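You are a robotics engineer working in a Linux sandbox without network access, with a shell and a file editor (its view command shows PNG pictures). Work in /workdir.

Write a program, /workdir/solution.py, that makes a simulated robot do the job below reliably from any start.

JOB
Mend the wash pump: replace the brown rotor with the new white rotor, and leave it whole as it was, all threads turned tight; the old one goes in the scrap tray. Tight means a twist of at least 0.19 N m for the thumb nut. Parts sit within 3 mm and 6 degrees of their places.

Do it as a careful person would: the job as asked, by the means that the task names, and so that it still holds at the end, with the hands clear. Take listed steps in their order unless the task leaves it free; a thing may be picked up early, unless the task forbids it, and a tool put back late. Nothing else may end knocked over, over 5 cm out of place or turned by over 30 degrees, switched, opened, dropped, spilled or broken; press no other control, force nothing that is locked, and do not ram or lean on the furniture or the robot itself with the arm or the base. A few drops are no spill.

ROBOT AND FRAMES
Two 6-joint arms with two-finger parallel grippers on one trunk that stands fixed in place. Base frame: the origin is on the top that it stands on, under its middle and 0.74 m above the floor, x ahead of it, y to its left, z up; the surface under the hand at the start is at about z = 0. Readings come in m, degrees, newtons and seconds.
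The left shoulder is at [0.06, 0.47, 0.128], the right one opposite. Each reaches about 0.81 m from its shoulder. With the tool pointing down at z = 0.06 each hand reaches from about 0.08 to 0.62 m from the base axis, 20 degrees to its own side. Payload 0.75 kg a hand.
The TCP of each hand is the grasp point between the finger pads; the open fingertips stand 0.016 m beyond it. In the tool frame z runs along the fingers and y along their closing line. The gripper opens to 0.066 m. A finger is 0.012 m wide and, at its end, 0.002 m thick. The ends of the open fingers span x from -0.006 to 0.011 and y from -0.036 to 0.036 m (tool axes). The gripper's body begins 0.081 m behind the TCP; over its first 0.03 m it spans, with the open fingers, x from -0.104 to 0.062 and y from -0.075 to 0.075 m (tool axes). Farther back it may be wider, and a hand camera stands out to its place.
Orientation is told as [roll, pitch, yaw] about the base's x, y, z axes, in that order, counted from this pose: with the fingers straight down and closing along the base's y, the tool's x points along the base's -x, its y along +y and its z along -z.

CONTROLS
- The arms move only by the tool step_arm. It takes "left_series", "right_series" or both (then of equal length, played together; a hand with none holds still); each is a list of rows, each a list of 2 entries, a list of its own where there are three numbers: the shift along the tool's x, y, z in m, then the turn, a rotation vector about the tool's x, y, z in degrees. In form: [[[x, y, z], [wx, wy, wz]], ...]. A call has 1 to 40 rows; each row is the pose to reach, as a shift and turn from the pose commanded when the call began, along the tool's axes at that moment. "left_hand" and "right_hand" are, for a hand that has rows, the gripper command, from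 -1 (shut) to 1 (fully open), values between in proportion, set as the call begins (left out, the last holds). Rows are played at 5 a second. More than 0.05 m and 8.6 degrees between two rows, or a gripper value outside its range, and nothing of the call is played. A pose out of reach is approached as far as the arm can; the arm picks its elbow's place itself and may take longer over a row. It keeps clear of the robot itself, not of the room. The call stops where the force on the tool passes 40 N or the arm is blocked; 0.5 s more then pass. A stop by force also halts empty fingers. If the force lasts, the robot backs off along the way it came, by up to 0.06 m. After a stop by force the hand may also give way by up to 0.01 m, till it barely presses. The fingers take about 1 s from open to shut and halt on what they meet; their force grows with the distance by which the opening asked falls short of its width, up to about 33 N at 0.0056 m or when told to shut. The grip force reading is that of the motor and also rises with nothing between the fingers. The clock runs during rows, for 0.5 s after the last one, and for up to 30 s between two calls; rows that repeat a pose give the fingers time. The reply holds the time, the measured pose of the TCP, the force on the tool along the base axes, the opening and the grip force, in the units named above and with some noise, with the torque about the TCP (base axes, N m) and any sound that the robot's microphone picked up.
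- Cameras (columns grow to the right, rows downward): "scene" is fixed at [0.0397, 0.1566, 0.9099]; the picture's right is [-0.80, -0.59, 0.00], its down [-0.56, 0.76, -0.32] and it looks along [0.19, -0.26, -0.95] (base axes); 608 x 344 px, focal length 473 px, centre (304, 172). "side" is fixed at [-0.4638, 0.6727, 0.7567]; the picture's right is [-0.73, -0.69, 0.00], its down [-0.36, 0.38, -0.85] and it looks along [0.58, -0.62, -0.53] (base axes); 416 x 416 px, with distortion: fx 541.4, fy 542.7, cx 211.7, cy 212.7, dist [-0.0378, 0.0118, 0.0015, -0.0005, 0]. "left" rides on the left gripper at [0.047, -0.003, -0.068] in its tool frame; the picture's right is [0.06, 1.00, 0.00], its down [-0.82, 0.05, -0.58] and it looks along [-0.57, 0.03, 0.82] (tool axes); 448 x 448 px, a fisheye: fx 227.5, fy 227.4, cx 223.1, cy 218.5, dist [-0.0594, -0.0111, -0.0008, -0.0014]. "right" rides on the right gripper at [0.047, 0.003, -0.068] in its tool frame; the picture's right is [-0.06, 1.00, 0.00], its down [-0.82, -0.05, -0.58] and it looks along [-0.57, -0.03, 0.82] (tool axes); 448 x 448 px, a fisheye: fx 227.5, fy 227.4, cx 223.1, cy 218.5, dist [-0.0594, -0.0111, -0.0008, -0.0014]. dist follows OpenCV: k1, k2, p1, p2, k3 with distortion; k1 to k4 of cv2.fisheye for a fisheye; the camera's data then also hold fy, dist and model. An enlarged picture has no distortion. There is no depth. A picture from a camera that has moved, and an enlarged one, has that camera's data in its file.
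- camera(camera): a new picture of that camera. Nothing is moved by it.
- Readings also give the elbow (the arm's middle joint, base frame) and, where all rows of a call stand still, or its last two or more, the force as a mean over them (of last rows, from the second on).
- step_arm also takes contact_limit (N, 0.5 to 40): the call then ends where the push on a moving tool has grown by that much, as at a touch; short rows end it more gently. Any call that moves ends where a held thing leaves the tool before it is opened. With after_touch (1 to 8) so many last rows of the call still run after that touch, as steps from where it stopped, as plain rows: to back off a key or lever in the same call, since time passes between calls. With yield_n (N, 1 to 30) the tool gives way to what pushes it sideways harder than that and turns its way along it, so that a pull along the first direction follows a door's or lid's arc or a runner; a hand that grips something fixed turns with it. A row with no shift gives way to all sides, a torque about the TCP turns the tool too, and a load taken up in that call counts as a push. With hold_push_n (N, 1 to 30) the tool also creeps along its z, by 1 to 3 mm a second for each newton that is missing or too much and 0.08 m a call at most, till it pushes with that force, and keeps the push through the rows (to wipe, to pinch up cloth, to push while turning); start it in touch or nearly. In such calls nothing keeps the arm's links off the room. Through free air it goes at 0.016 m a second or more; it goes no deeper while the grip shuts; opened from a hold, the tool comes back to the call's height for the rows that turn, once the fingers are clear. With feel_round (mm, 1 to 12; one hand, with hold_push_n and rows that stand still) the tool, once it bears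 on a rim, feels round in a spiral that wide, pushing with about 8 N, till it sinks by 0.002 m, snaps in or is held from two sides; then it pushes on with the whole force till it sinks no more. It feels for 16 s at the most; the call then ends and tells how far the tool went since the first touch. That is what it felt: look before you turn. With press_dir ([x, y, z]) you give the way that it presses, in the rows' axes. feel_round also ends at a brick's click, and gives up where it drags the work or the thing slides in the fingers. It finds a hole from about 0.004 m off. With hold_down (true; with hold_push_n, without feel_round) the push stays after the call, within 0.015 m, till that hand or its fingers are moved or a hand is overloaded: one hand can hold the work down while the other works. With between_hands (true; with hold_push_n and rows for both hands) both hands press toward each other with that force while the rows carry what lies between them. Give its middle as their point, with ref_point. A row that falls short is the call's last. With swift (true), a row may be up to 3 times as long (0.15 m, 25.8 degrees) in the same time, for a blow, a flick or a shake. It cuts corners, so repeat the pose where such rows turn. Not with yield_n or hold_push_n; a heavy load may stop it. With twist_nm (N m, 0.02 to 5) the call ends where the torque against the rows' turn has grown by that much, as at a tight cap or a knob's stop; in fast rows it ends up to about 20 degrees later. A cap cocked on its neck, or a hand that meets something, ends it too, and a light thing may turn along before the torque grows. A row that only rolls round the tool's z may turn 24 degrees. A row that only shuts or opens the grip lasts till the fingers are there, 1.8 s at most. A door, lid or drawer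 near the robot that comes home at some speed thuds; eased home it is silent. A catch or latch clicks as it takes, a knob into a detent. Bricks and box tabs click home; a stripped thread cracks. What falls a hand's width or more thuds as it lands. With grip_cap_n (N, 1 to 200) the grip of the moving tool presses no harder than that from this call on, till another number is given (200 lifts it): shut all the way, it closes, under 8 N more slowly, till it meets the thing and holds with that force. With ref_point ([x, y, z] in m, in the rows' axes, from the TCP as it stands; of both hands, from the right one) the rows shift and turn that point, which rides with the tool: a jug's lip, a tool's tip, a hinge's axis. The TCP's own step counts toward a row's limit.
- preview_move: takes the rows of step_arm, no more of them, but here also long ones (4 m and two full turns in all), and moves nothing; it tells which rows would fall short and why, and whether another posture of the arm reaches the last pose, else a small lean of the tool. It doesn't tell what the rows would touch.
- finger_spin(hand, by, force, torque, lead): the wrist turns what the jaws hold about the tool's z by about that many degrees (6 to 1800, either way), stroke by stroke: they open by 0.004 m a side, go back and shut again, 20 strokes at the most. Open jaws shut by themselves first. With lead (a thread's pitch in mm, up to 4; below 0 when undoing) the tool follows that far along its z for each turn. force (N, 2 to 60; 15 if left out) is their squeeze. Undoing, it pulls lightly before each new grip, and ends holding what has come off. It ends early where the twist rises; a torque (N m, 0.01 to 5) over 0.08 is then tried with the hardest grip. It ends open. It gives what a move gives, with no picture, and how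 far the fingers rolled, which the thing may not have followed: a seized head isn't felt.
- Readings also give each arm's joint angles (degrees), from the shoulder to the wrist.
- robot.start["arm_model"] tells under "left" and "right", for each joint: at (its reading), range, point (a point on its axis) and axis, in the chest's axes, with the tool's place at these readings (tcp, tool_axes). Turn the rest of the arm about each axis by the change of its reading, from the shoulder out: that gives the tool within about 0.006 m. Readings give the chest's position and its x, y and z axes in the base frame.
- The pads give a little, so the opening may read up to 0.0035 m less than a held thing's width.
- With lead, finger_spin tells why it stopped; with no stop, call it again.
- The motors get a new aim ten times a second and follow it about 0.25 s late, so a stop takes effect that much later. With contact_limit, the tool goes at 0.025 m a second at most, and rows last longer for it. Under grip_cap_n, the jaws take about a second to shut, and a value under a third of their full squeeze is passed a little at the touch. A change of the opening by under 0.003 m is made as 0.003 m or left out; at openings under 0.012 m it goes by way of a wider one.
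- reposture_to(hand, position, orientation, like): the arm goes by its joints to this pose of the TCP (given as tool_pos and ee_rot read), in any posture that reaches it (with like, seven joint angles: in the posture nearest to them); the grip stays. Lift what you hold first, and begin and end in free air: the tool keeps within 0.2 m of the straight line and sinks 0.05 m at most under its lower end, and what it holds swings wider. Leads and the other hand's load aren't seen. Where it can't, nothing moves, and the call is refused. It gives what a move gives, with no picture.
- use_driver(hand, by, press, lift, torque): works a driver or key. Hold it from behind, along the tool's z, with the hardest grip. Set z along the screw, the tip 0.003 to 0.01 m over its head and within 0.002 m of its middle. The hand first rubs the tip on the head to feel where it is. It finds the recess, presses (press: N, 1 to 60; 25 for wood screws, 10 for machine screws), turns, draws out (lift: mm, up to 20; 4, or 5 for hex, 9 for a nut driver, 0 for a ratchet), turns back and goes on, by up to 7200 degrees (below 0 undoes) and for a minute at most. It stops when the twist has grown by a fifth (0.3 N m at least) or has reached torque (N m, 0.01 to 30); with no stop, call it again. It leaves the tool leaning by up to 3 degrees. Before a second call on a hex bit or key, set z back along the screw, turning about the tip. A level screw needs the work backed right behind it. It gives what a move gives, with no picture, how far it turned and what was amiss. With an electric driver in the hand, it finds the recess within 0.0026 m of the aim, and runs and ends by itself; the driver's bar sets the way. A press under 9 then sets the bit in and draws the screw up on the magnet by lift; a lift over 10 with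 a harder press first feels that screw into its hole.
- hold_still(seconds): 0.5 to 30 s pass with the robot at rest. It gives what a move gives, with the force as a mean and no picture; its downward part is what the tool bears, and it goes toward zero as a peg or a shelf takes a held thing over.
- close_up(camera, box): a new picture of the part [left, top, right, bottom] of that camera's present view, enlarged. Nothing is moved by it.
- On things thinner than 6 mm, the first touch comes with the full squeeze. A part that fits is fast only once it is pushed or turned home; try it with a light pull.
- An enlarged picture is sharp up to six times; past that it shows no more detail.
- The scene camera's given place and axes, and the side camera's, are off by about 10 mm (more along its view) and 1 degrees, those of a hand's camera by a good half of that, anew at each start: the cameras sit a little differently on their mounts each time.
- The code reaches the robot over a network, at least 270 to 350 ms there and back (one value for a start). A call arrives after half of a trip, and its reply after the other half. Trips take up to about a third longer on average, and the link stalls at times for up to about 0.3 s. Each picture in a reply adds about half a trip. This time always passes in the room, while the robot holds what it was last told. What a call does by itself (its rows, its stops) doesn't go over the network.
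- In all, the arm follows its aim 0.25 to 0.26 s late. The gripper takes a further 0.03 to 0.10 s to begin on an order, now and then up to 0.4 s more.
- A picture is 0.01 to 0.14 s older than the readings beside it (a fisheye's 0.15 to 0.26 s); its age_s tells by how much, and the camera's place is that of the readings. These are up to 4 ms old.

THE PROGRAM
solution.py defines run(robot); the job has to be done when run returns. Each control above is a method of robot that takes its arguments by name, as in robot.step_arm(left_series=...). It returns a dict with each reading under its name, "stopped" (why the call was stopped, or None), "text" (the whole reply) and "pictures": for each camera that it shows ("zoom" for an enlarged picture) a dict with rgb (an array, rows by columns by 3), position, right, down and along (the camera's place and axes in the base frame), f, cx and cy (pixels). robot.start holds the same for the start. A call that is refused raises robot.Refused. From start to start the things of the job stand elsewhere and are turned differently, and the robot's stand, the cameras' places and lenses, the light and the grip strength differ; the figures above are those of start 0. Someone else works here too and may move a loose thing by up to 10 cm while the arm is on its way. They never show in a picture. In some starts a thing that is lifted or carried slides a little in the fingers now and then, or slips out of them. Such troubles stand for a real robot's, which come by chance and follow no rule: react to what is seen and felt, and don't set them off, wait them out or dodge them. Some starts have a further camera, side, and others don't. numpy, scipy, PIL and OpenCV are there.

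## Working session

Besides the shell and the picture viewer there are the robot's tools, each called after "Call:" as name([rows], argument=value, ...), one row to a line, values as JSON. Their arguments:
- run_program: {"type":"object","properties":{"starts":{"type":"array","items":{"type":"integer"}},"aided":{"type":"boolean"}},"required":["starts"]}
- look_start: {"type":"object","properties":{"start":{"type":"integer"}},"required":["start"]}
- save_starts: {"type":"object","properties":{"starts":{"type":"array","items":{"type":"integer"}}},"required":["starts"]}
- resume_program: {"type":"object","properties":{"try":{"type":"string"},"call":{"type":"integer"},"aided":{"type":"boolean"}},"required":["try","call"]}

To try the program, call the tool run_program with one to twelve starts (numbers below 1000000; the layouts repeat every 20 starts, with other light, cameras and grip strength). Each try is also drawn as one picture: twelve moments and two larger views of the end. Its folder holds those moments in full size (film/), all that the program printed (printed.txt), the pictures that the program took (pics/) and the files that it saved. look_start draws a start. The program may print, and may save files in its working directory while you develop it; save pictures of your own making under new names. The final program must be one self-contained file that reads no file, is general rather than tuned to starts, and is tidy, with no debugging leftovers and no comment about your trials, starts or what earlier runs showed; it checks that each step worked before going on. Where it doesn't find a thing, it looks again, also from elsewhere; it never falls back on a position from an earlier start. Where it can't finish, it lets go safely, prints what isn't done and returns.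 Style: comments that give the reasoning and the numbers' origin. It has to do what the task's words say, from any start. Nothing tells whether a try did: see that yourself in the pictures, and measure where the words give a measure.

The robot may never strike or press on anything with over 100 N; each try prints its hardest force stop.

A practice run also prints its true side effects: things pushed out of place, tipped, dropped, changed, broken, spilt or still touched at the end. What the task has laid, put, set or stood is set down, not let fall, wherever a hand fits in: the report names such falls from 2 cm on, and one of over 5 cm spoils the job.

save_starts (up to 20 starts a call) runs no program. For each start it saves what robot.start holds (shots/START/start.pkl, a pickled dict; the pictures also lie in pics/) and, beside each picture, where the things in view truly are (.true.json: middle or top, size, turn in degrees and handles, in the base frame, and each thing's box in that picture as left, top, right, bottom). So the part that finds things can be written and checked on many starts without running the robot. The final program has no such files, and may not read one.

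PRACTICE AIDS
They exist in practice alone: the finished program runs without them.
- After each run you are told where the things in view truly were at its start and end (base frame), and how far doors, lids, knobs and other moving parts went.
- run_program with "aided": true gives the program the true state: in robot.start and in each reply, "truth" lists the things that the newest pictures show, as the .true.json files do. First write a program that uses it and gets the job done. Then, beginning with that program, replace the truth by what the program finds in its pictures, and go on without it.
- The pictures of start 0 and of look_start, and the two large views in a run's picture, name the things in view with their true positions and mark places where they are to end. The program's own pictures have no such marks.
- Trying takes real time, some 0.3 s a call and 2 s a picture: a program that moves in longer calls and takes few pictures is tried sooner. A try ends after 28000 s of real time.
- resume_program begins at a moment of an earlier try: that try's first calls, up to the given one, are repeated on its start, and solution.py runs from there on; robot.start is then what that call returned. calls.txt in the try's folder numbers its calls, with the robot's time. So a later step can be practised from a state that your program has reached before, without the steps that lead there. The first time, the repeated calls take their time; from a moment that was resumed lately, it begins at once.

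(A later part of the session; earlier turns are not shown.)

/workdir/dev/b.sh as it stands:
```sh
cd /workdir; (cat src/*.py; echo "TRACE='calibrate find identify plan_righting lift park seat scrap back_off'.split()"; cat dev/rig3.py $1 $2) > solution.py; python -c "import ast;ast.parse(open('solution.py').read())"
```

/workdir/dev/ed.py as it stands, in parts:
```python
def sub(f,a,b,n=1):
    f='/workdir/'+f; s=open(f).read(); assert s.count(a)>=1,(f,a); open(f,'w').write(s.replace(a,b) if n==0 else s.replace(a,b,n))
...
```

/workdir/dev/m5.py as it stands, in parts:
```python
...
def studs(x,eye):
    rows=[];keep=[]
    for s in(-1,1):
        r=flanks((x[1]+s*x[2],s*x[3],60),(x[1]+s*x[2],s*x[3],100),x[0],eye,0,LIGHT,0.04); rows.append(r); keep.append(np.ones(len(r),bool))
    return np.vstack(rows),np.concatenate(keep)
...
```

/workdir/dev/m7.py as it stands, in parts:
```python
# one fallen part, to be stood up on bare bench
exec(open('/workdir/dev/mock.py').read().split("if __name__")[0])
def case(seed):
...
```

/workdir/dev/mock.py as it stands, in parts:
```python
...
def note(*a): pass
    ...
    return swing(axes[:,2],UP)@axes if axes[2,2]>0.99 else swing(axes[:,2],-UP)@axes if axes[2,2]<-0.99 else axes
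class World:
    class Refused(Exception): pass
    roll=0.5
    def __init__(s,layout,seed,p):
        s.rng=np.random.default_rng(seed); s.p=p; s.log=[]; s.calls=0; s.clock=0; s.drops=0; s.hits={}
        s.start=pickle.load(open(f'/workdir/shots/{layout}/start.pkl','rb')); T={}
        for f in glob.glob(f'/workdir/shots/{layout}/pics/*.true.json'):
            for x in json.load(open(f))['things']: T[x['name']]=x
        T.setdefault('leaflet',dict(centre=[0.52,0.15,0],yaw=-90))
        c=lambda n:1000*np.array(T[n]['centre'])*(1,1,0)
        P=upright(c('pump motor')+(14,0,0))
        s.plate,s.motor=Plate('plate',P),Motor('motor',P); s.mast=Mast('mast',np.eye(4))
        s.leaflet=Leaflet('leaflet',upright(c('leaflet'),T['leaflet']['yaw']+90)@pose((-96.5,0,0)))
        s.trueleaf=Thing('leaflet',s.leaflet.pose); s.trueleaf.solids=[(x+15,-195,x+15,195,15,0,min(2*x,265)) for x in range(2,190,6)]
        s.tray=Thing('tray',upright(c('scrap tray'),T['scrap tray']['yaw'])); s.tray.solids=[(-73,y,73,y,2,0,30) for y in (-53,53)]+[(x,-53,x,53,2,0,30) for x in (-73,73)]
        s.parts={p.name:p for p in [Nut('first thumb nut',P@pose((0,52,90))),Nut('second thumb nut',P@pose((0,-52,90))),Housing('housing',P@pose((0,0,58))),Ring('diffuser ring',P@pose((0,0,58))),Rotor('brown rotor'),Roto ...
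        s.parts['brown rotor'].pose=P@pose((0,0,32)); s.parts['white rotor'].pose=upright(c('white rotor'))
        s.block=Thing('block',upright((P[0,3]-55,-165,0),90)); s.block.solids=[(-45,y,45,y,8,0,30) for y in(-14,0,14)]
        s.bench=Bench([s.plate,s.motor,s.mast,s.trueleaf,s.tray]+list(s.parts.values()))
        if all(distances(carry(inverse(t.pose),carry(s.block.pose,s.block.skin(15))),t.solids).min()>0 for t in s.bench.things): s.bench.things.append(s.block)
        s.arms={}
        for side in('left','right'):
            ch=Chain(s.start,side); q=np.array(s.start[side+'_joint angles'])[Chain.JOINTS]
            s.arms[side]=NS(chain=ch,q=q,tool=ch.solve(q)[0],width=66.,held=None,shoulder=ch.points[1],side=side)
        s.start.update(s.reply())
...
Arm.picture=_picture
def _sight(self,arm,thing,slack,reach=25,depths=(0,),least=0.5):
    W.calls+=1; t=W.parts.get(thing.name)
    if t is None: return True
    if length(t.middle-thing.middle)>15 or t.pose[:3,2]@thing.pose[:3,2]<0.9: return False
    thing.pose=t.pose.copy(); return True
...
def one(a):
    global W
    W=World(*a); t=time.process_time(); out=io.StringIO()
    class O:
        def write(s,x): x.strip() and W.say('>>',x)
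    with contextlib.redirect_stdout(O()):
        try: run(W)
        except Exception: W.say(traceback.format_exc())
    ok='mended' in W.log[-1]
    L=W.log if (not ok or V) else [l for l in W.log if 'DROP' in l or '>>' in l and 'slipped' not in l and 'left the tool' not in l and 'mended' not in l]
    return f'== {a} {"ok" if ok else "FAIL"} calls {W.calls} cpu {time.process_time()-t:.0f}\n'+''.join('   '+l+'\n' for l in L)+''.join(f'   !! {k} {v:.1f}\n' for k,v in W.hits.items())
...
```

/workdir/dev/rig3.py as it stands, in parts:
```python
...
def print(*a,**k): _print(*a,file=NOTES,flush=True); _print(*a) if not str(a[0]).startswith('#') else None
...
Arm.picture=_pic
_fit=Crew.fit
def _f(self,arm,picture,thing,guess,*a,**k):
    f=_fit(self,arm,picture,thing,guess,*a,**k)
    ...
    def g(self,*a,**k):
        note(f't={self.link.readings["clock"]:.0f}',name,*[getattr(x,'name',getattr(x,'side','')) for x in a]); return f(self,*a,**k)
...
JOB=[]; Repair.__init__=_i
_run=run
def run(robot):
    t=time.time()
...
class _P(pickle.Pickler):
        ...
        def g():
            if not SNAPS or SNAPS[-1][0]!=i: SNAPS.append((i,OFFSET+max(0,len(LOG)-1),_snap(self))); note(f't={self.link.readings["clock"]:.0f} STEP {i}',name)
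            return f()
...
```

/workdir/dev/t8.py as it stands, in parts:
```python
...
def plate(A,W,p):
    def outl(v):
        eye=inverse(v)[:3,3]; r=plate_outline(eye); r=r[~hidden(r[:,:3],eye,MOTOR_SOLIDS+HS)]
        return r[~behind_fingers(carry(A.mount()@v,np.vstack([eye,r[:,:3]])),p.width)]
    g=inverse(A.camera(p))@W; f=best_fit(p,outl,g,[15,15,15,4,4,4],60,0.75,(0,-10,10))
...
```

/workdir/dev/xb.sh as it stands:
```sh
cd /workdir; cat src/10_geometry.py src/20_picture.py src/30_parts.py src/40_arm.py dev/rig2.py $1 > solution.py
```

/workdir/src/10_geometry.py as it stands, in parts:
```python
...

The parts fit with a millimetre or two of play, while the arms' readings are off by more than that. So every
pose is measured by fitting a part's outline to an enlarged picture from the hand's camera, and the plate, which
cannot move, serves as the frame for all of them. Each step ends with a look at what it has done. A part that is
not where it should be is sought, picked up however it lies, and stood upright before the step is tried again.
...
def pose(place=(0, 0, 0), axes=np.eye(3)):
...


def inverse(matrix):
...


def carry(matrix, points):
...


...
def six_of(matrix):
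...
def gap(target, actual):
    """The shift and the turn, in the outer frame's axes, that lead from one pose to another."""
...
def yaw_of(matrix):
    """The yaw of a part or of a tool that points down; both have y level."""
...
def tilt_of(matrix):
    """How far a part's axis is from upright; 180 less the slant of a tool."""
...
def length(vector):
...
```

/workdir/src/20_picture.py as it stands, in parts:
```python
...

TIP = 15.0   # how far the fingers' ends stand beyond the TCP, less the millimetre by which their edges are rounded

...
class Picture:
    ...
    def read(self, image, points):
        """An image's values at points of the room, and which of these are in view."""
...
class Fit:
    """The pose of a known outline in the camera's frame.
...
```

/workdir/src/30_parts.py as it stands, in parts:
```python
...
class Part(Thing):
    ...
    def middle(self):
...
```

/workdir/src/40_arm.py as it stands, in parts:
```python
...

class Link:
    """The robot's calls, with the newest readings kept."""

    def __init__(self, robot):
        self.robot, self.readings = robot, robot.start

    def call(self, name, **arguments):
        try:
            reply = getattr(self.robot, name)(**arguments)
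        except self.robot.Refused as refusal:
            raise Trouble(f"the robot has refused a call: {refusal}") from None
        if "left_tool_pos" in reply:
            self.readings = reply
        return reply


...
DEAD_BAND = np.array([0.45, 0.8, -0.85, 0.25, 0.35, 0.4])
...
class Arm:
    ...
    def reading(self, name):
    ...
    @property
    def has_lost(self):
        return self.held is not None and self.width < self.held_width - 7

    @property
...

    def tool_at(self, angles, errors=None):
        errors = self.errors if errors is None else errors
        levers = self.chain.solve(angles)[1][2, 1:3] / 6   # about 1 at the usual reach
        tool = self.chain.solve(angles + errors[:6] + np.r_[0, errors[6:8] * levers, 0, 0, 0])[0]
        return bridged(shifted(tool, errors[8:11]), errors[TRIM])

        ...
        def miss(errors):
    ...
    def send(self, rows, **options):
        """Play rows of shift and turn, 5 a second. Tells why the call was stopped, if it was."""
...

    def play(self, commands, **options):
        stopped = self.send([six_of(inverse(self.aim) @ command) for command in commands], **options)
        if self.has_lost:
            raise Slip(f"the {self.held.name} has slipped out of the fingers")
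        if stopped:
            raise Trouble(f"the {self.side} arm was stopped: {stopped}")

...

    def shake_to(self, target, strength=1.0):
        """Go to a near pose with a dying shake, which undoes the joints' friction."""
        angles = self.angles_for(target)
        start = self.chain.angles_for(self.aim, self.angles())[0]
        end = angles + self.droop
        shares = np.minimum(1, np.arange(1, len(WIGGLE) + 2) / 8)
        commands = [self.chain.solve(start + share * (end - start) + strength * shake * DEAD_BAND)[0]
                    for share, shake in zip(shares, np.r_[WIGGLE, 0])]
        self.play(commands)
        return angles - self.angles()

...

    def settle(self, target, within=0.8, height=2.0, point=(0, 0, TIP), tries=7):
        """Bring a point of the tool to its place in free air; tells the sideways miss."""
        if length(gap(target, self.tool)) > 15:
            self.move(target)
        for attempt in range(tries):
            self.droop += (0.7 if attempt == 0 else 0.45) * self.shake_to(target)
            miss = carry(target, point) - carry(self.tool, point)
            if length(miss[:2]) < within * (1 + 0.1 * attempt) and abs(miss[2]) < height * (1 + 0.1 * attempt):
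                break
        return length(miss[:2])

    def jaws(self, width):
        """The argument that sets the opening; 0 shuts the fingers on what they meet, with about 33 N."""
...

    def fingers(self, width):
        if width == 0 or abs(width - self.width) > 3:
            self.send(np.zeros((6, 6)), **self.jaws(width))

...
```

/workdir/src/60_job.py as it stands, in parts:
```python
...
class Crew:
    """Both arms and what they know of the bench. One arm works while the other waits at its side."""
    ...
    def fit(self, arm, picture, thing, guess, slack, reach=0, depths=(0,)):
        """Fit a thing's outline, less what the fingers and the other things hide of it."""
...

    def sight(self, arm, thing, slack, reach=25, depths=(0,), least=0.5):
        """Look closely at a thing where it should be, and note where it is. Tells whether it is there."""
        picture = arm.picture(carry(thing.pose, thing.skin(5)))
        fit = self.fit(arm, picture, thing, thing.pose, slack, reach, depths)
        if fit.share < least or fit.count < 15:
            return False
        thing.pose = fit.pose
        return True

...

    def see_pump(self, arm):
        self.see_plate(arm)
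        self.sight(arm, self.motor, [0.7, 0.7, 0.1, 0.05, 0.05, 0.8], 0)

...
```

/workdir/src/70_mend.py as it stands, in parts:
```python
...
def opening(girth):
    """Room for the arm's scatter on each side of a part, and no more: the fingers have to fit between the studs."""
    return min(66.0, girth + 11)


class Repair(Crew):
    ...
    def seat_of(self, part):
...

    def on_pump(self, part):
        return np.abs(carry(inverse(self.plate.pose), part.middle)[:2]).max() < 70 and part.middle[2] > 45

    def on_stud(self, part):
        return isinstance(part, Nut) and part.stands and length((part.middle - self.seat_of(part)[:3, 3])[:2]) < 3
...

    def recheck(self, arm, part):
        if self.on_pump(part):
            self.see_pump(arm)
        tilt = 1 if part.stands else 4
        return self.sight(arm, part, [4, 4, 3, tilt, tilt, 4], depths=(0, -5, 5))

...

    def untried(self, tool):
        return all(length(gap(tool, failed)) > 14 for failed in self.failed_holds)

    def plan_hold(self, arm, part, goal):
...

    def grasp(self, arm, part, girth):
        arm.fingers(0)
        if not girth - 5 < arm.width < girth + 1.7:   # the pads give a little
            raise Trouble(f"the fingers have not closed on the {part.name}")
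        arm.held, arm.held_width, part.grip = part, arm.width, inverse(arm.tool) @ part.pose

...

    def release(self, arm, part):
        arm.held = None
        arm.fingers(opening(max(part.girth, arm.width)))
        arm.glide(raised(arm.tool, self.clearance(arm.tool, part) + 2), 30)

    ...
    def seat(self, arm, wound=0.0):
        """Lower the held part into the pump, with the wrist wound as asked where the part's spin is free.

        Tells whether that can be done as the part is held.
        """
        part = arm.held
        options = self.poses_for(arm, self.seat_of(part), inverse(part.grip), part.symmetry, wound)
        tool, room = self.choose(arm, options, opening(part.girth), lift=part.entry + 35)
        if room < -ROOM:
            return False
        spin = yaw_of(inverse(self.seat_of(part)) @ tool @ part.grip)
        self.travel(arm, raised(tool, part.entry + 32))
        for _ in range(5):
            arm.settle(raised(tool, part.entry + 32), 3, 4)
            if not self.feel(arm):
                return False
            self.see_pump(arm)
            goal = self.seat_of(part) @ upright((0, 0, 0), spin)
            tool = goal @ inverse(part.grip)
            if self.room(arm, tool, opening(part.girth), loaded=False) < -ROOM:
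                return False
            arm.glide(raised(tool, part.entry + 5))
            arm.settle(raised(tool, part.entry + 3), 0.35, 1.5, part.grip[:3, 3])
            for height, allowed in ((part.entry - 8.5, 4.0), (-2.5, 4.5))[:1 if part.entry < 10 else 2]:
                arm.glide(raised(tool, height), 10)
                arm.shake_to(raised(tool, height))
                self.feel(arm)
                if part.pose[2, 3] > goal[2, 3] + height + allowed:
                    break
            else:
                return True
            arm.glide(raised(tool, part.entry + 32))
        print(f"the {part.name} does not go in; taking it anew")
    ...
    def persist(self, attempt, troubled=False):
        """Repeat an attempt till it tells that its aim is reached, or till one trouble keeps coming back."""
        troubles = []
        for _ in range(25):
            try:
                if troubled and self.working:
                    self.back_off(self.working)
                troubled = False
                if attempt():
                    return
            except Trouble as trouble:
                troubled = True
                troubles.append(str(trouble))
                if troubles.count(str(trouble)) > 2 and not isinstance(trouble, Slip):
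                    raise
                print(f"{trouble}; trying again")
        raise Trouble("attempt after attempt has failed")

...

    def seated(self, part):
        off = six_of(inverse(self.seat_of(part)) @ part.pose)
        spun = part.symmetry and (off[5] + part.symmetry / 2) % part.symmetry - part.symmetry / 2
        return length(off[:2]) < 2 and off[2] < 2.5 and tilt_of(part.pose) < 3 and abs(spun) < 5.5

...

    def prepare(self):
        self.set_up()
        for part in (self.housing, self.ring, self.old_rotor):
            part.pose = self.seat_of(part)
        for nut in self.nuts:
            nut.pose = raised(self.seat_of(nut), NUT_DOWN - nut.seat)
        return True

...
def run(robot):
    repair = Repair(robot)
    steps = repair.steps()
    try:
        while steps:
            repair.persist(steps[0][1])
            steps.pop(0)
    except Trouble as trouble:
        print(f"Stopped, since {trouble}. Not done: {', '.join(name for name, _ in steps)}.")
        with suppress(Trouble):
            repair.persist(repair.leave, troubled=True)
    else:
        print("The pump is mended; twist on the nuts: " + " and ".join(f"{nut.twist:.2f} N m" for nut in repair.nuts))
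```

```bash
cd /workdir; grep -l Traceback runs/*/printed.txt | tail; python - <<'E'
exec(open('dev/ed.py').read())
sub('src/20_picture.py',"stand beyond the TCP, less the millimetre by which their edges are rounded","stand beyond the TCP, as the hand's camera shows them")
sub('src/10_geometry.py',"The parts fit with a millimetre or two of play, while the arms' readings are off by more than that. So every\npose is measured by fitting a part's outline to an enlarged picture from the hand's camera, and the plate, which\n","The parts fit with little play, while the arms' readings are off by millimetres and degrees. So every pose is\nmeasured by fitting a part's outline to an enlarged picture from the hand's camera, and the plate, which\n")
f='src/70_mend.py'
sub(f,"Room for the arm's scatter on each side of a part, and no more: the fingers have to fit between the studs.","The opening for taking a part: 5 to spare on each side, which is more than the hand misses by.")
sub(f,'''            for height, allowed in ((part.entry - 8.5, 4.0), (-2.5, 4.5))[:1 if part.entry < 10 else 2]:
''','''            for height, allowed in stages:
''')
sub(f,'''        spin = yaw_of(inverse(self.seat_of(part)) @ tool @ part.grip)
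''','''        spin = yaw_of(inverse(self.seat_of(part)) @ tool @ part.grip)
        # First onto its guides, then a little past its seat. A part that stays too high has met a rim.
        stages = [(part.entry - 8.5, 4.0)] + [(-2.5, 4.5)] * (part.entry > 10)
''')
sub(f,'''            except Trouble as trouble:
                troubled = True''','''            except TROUBLES as trouble:
                troubled = True''')
sub(f,'''    except Trouble as trouble:
        print(f"Stopped''','''    except TROUBLES as trouble:
        print(f"Stopped''')
sub(f,"with suppress(Trouble):","with suppress(*TROUBLES):")
sub('src/40_arm.py','''class Link:''','''TROUBLES = (Trouble, ValueError, cv2.error)   # a fit that breaks down on an odd picture is worth another try too


class Link:''')
sub(f,'''        print("The pump is mended; twist on the nuts: " + " and ".join(f"{nut.twist:.2f} N m" for nut in repair.nuts))''','''        print("The pump is mended; twist on the nuts:", " and ".join(f"{nut.twist:.2f} N m" for nut in repair.nuts))''')
sub(f,'''    def seated(self, part):
''','''    def seated(self, part):
        """Whether a part is in its place, with a margin on the 3 mm and 6 degrees that are asked for."""
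''')
sub(f,'''    def prepare(self):
''','''    def prepare(self):
        """Find the pump. Its parts are expected in their seats, and each is looked at before it is touched."""
''')
sub(f,'''    def on_pump(self, part):
        return np.abs(carry(inverse(self.plate.pose), part.middle)[:2]).max() < 70 and part.middle[2] > 45
''','''    def on_pump(self, part):
        """Whether a part is over the 150 mm plate and higher than it could lie there."""
        return np.abs(carry(inverse(self.plate.pose), part.middle)[:2]).max() < 70 and part.middle[2] > 45
''')
sub(f,'''    def recheck(self, arm, part):
''','''    def recheck(self, arm, part):
        """Whether a part is still about where it was; if so it is measured anew."""
''')
sub(f,'''    def untried(self, tool):
''','''    def untried(self, tool):
        """A hold that has just failed would fail again, and so would one much like it."""
''')
sub(f,'''    def grasp(self, arm, part, girth):
        arm.fingers(0)
        if not girth - 5 < arm.width < girth + 1.7:   # the pads give a little
''','''    def grasp(self, arm, part, girth):
        arm.fingers(0)
        if not girth - 5 < arm.width < girth + 1.7:   # the pads give by up to 3.5
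''')
sub(f,'''    def release(self, arm, part):
''','''    def release(self, arm, part):
        """Let go, and rise till the fingers are clear of the part."""
''')
sub('src/40_arm.py','''    def has_lost(self):
''','''    def has_lost(self):
        """Whether the fingers have shut farther than a part that only turns in them would let them."""
''')
sub('src/40_arm.py','''    def play(self, commands, **options):
        stopped = self.send([six_of(inverse(self.aim) @ command) for command in commands], **options)
''','''    def play(self, commands):
        """Send commanded poses as rows. Any stop is a trouble."""
        stopped = self.send([six_of(inverse(self.aim) @ command) for command in commands])
''')
sub('src/40_arm.py','''    def tool_at(self, angles, errors=None):
''','''    def tool_at(self, angles, errors=None):
        """The tool's true pose at joint readings."""
''')
sub('src/40_arm.py','''    def shake_to(self, target, strength=1.0):
        """Go to a near pose with a dying shake, which undoes the joints' friction."""''','''    def shake_to(self, target):
        """Go to a near pose with a dying shake, which undoes the joints' friction. Tells what each joint lacks."""''')
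sub('src/40_arm.py',"strength * shake * DEAD_BAND","shake * DEAD_BAND")
sub('src/40_arm.py','''    def settle(self, target, within=0.8, height=2.0, point=(0, 0, TIP), tries=7):
        """Bring a point of the tool to its place in free air; tells the sideways miss."""''','''    def settle(self, target, within=0.8, height=2.0, point=(0, 0, TIP)):
        """Bring a point of the tool to its place in free air, learning the droop on the way."""''')
sub('src/40_arm.py',"for attempt in range(tries):","for attempt in range(7):")
sub('src/40_arm.py','''                break
        return length(miss[:2])
''','''                break
''')
sub('src/40_arm.py','''    def fingers(self, width):
''','''    def fingers(self, width):
        """Set the opening and give the fingers their second. The gripper makes no change of under 3."""
''')
sub('src/60_job.py','''    def sight(self, arm, thing, slack, reach=25, depths=(0,), least=0.5):''','''    def sight(self, arm, thing, slack, reach=25, depths=(0,)):''')
sub('src/60_job.py','''        if fit.share < least or fit.count < 15:''','''        if fit.share < 0.5 or fit.count < 15:''')
sub('src/60_job.py','''    def see_pump(self, arm):
''','''    def see_pump(self, arm):
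        """Correct the arm by the plate, then see where the motor has moved within its play."""
''')
# rig
f='dev/rig3.py'
sub(f,"_fit=Crew.fit\n",'''_ne=nearest_edges; LASTE=[None]
def nearest_edges(picture,rows,*a):
    r=_ne(picture,rows,*a); LASTE[0]=(rows,r[1]&(np.abs(r[0])<1.5)); return r
_Fi=Fit.__init__
def _Fi2(self,*a):
    _Fi(self,*a)
    if self.share>0: self.rows,self.matched=LASTE[0]
Fit.__init__=_Fi2
def _after(name,g):
    f=getattr(Repair,name)
    def h(self,*a,**k):
        r=f(self,*a,**k); g(self,r,*a,**k); return r
    setattr(Repair,name,h)
_after('judge',lambda s,r,arm,pic,part,gs:note('judge',part.name,*[f"| {a.pose[:3,3].round()} t{tilt_of(a.pose):.0f} y{yaw_of(a.pose):.0f} {a.share:.2f} c{a.colour:.2f} {a.worth:.0f}" for a in (r if len(r)<5 else sorted(r,key=lambda f:-f.worth)[:3])]))
_after('stroke',lambda s,r,arm,nut,way,pace,**k:note('stroke',way,pace,bool(r),nut.pose[2,3],carry(inverse(arm.tool),nut.middle),arm.reading('torque')[2]))
_after('tighten',lambda s,r,arm,nut:note('tighten',r,nut.twist,arm.width,carry(inverse(arm.tool),nut.middle)))
_after('seated',lambda s,r,part:note('check',part.name,r,six_of(inverse(s.seat_of(part))@part.pose)))
_after('feel',lambda s,r,arm:note('feel',arm.held.name,r,f'lean {arm.held.lean:.0f}',gap(arm.held.pose,s.seat_of(arm.held))[:3]))
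_after('neighbour',lambda s,r,*a:note('neighbour',r.name))
_fit=Crew.fit
''')
sub(f,"_run=run\n",'''_persist=Repair.persist
def _p2(self,attempt,troubled=False):
    def a():
        try: return attempt()
        except Trouble: raise
        except Exception: note('EXC',traceback.format_exc()); raise
    return _persist(self,a,troubled)
Repair.persist=_p2
_run=run
''')
sub('dev/mock.py',"def _sight(self,arm,thing,slack,reach=25,depths=(0,),least=0.5)","def _sight(self,arm,thing,slack,reach=25,depths=(0,))")
sub('dev/mock.py',"Nut('first thumb nut',P@pose((0,52,90))),Nut('second thumb nut',P@pose((0,-52,90)))","_nut('first thumb nut',P@pose((0,52,90))),_nut('second thumb nut',P@pose((0,-52,90)))")
sub('dev/mock.py',"class World:","def _nut(n,p): x=Nut(n,0); x.pose=p; return x\nTROUBLES=(Trouble,)\nclass World:")
E
grep -n "settle(\|\.play(\|shake_to(\|least" src/*.py | cut -c1-170; awk 'length>120{print FILENAME":"FNR": "$0}' src/*.py; OMP_NUM_THREADS=1 timeout 570 python dev/mock.py 0 1 2>&1 | cut -c1-200
```

```text
runs/004_start4/printed.txt
runs/011_start1/printed.txt
runs/012_start12/printed.txt
runs/012_start6/printed.txt
runs/013_start1/printed.txt
runs/014_start9/printed.txt
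src/20_picture.py:115:# least step that counts as an edge, and 1 if either side may be the higher.
src/20_picture.py:185:    least = np.full(len(points), np.inf)
src/20_picture.py:190:        least = np.minimum(least, np.linalg.norm(np.maximum(outside, 0), axis=0) + np.minimum(outside.max(0), 0))
src/20_picture.py:191:    return least
src/20_picture.py:247:    pixels, then drawn to ever nearer edges by robust least squares. The true
src/30_parts.py:153:    symmetry = 0           # the least spin after which it looks the same; 0 for any
src/40_arm.py:278:            self.play(commands[first:first + 20])
src/40_arm.py:282:    def shake_to(self, target):
src/40_arm.py:290:        self.play(commands)
src/40_arm.py:301:        self.play([self.chain.solve(joints)[0] for joints in path + [end]])
src/40_arm.py:303:    def settle(self, target, within=0.8, height=2.0, point=(0, 0, TIP)):
src/40_arm.py:308:            self.droop += (0.7 if attempt == 0 else 0.45) * self.shake_to(target)
src/50_bench.py:178:        """The least gap between a hand, with its forearm and the points of its load, and everything else.
src/60_job.py:35:        """The hand's least gap at a pose. A lost part may lie on any low thing, so then high poses count as better."""
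src/60_job.py:66:        """The least room along a route. Going straight up or down, as onto a part, is not judged."""
src/60_job.py:67:        least = np.inf
src/60_job.py:72:                least = min(least, *(self.room(arm, arm.between(start, end, share)) for share in shares))
src/60_job.py:73:        return least
src/70_mend.py:234:        arm.settle(over, 2.5, 4)
src/70_mend.py:240:        arm.settle(tool)
src/70_mend.py:287:        arm.settle(raised(tool, 10), 3, 2.5)
src/70_mend.py:338:            arm.settle(raised(tool, part.entry + 32), 3, 4)
src/70_mend.py:347:            arm.settle(raised(tool, part.entry + 3), 0.35, 1.5, part.grip[:3, 3])
src/70_mend.py:350:                arm.shake_to(raised(tool, height))
src/70_mend.py:402:            arm.settle(self.at_nut(nut, yaw), 1.0, 2.2)
src/70_mend.py:427:        arm.settle(self.at_nut(nut, yaw) @ pose((-PAD_MIDDLE, 0, 0)))
== (0, 100, 0.0) FAIL calls 460 cpu 40
   81 set first thumb nut [184. 192.   7.] 0 -> 0
   136 set second thumb nut [184. 256.   7.] 0 -> 0
   164 set housing [ 72. 208.  28.] 0 -> 0
   191 set diffuser ring [248. 224.  12.] 0 -> 0
   239 set brown rotor [ 274. -156.   27.] 0 -> 0
   460 >> The pump is mended; twist on the nuts:
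   460 >> 0.40 N m and 0.33 N m
== (1, 101, 0.0) FAIL calls 462 cpu 42
   99 set first thumb nut [216. 192.   7.] 0 -> 0
   154 set second thumb nut [216. 256.   7.] 0 -> 0
   182 set housing [328. 208.  28.] 0 -> 0
   209 set diffuser ring [152. 224.  12.] 0 -> 0
   241 set brown rotor [ 335. -171.   27.] 0 -> 0
   462 >> The pump is mended; twist on the nuts:
   462 >> 0.40 N m and 0.33 N m
== (2, 102, 0.0) FAIL calls 459 cpu 46
   80 set first thumb nut [184. 256.   7.] 0 -> 0
   135 set second thumb nut [232. 208.   7.] 0 -> 0
   163 set housing [264. 336.  28.] 0 -> 0
   190 set diffuser ring [104. 272.  12.] 0 -> 0
   240 set brown rotor [ 230. -181.   27.] 0 -> 0
   459 >> The pump is mended; twist on the nuts:
   459 >> 0.40 N m and 0.30 N m
== (3, 103, 0.0) FAIL calls 462 cpu 47
   80 set first thumb nut [216. 256.   7.] 0 -> 0
   136 set second thumb nut [168. 208.   7.] 0 -> 0
   163 set housing [328. 256.  28.] 0 -> 0
   190 set diffuser ring [152. 288.  12.] 0 -> 0
   239 set brown rotor [355. -44.  27.] 0 -> 0
   462 >> The pump is mended; twist on the nuts:
   462 >> 0.40 N m and 0.33 N m
== (4, 104, 0.0) FAIL calls 455 cpu 37
   79 set first thumb nut [248. 256.   7.] 0 -> 0
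   135 set second thumb nut [200. 208.   7.] 0 -> 0
   162 set housing [248. 368.  28.] 0 -> 0
   189 set diffuser ring [184. 288.  12.] 0 -> 0
   236 set brown rotor [ 314. -162.   27.] 0 -> 0
   455 >> The pump is mended; twist on the nuts:
   455 >> 0.40 N m and 0.34 N m
== (5, 105, 0.0) FAIL calls 459 cpu 61
   96 set first thumb nut [248. 256.   7.] 0 -> 0
   152 set second thumb nut [200. 208.   7.] 0 -> 0
   179 set housing [360. 256.  28.] 0 -> 0
   206 set diffuser ring [184. 288.  12.] 0 -> 0
   239 set brown rotor [ 310. -131.   27.] 0 -> 0
   459 >> The pump is mended; twist on the nuts:
   459 >> 0.40 N m and 0.33 N m
== (6, 106, 0.0) FAIL calls 461 cpu 41
   98 set first thumb nut [216. 192.   7.] 0 -> 0
   153 set second thumb nut [216. 256.   7.] 0 -> 0
   181 set housing [104. 192.  28.] 0 -> 0
   208 set diffuser ring [280. 224.  12.] 0 -> 0
   240 set brown rotor [ 340. -218.   27.] 0 -> 0
   461 >> The pump is mended; twist on the nuts:
   461 >> 0.40 N m and 0.33 N m
== (7, 107, 0.0) FAIL calls 466 cpu 56
   101 set first thumb nut [248. 192.   7.] 0 -> 0
   156 set second thumb nut [248. 256.   7.] 0 -> 0
   184 set housing [136. 192.  28.] 0 -> 0
   211 set diffuser ring [312. 224.  12.] 0 -> 0
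   244 set brown rotor [ 429. -148.   27.] 0 -> 0
   466 >> The pump is mended; twist on the nuts:
   466 >> 0.40 N m and 0.33 N m
== (8, 108, 0.0) FAIL calls 458 cpu 44
   80 set first thumb nut [248. 304.   7.] 0 -> 0
   135 set second thumb nut [184. 304.   7.] 0 -> 0
   163 set housing [360. 304.  28.] 0 -> 0
   190 set diffuser ring [280. 368.  12.] 0 -> 0
   238 set brown rotor [ 301. -148.   27.] 0 -> 0
   458 >> The pump is mended; twist on the nuts:
   458 >> 0.40 N m and 0.33 N m
== (9, 109, 0.0) FAIL calls 471 cpu 45
   98 set first thumb nut [184. 144.   7.] 0 -> 0
   157 set second thumb nut [ 152. -240.    7.] 0 -> 0
   186 set housing [184. 256.  28.] 0 -> 0
   213 set diffuser ring [120. 176.  12.] 0 -> 0
   246 set brown rotor [ 235. -247.   27.] 0 -> 0
   471 >> The pump is mended; twist on the nuts:
   471 >> 0.40 N m and 0.32 N m
== (10, 110, 0.0) FAIL calls 467 cpu 59
   101 set first thumb nut [248. 192.   7.] 0 -> 0
   156 set second thumb nut [248. 256.   7.] 0 -> 0
   184 set housing [136. 192.  28.] 0 -> 0
   211 set diffuser ring [312. 224.  12.] 0 -> 0
   244 set brown rotor [ 358. -138.   27.] 0 -> 0
   467 >> The pump is mended; twist on the nuts:
   467 >> 0.40 N m and 0.33 N m
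== (11, 111, 0.0) FAIL calls 459 cpu 46
   80 set first thumb nut [248. 304.   7.] 0 -> 0
   135 set second thumb nut [184. 304.   7.] 0 -> 0
   163 set housing [360. 304.  28.] 0 -> 0
   190 set diffuser ring [280. 368.  12.] 0 -> 0
   238 set brown rotor [453. -37.  27.] 0 -> 0
   459 >> The pump is mended; twist on the nuts:
   459 >> 0.40 N m and 0.34 N m
== (12, 112, 0.0) FAIL calls 461 cpu 46
   98 set first thumb nut [216. 192.   7.] 0 -> 0
   153 set second thumb nut [216. 256.   7.] 0 -> 0
   181 set housing [104. 192.  28.] 0 -> 0
   208 set diffuser ring [280. 224.  12.] 0 -> 0
   240 set brown rotor [ 270. -210.   27.] 0 -> 0
   461 >> The pump is mended; twist on the nuts:
   461 >> 0.40 N m and 0.33 N m
== (13, 113, 0.0) FAIL calls 457 cpu 46
   80 set first thumb nut [248. 256.   7.] 0 -> 0
   136 set second thumb nut [200. 208.   7.] 0 -> 0
   163 set housing [248. 368.  28.] 0 -> 0
   190 set diffuser ring [184. 288.  12.] 0 -> 0
   237 set brown rotor [ 328. -170.   27.] 0 -> 0
   457 >> The pump is mended; twist on the nuts:
   457 >> 0.40 N m and 0.33 N m
== (14, 114, 0.0) FAIL calls 461 cpu 57
   99 set first thumb nut [248. 304.   7.] 0 -> 0
   154 set second thumb nut [184. 304.   7.] 0 -> 0
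   182 set housing [360. 304.  28.] 0 -> 0
   209 set diffuser ring [280. 368.  12.] 0 -> 0
   242 set brown rotor [ 364. -123.   27.] 0 -> 0
   461 >> The pump is mended; twist on the nuts:
   461 >> 0.40 N m and 0.34 N m
== (15, 115, 0.0) FAIL calls 458 cpu 52
   80 set first thumb nut [248. 256.   7.] 0 -> 0
   136 set second thumb nut [200. 208.   7.] 0 -> 0
   163 set housing [360. 256.  28.] 0 -> 0
   190 set diffuser ring [184. 288.  12.] 0 -> 0
   238 set brown rotor [ 348. -119.   27.] 0 -> 0
   458 >> The pump is mended; twist on the nuts:
   458 >> 0.39 N m and 0.34 N m
== (16, 116, 0.0) FAIL calls 469 cpu 70
   102 set first thumb nut [184. 192.   7.] 0 -> 0
   157 set second thumb nut [184. 256.   7.] 0 -> 0
   185 set housing [296. 192.  28.] 0 -> 0
   212 set diffuser ring [120. 224.  12.] 0 -> 0
   244 set brown rotor [ 262. -177.   27.] 0 -> 0
   469 >> The pump is mended; twist on the nuts:
   469 >> 0.40 N m and 0.33 N m
== (17, 117, 0.0) FAIL calls 460 cpu 60
   97 set first thumb nut [248. 256.   7.] 0 -> 0
   153 set second thumb nut [200. 208.   7.] 0 -> 0
   180 set housing [360. 272.  28.] 0 -> 0
   207 set diffuser ring [184. 288.  12.] 0 -> 0
   240 set brown rotor [ 338. -138.   27.] 0 -> 0
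   460 >> The pump is mended; twist on the nuts:
   460 >> 0.40 N m and 0.33 N m
== (18, 118, 0.0) FAIL calls 457 cpu 43
   80 set first thumb nut [184. 304.   7.] 0 -> 0
   135 set second thumb nut [248. 304.   7.] 0 -> 0
   162 set housing [264. 416.  28.] 0 -> 0
   189 set diffuser ring [ 72. 272.  12.] 0 -> 0
   237 set brown rotor [ 214. -132.   27.] 0 -> 0
   457 >> The pump is mended; twist on the nuts:
   457 >> 0.40 N m and 0.34 N m
== (19, 119, 0.0) FAIL calls 457 cpu 59
   97 set first thumb nut [248. 256.   7.] 0 -> 0
   153 set second thumb nut [200. 208.   7.] 0 -> 0
   180 set housing [248. 368.  28.] 0 -> 0
   207 set diffuser ring [184. 288.  12.] 0 -> 0
   237 set brown rotor [326. -88.  27.] 0 -> 0
   457 >> The pump is mended; twist on the nuts:
   457 >> 0.40 N m and 0.33 N m
```

```bash
cd /workdir; sed -i "s/ok='mended' in W.log\[-1\]/ok='mended' in W.log[-2]/; s/and 'mended' not in l\]/and 'N m' not in l and 'mended' not in l]/" dev/mock.py; rm -rf dev/src_v27; cp -r src dev/src_v27; cat src/*.py > solution.py; python -c "import solution"; rm -rf __pycache__; grep -n "note(\|open(\|truth" solution.py; wc -l solution.py; ls runs | sed 's/.*start//' | sort -n | uniq | tr '\n' ' '
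```

```text
2127 solution.py
0 1 2 3 4 5 6 7 8 9 10 11 12 13 14 15 16 17 18 19 20 21 22 23 24 26 28 29 31 33 36 37 40 41 42 45 47 50 51 52 54 55 56 59 60 61 62 63 65 67 69 70 72 74 75 76 80 84 86 88 90 91 93 94 96 97 98 99 201 203 206 208 209 210 211 214 215 217 218 219 
```

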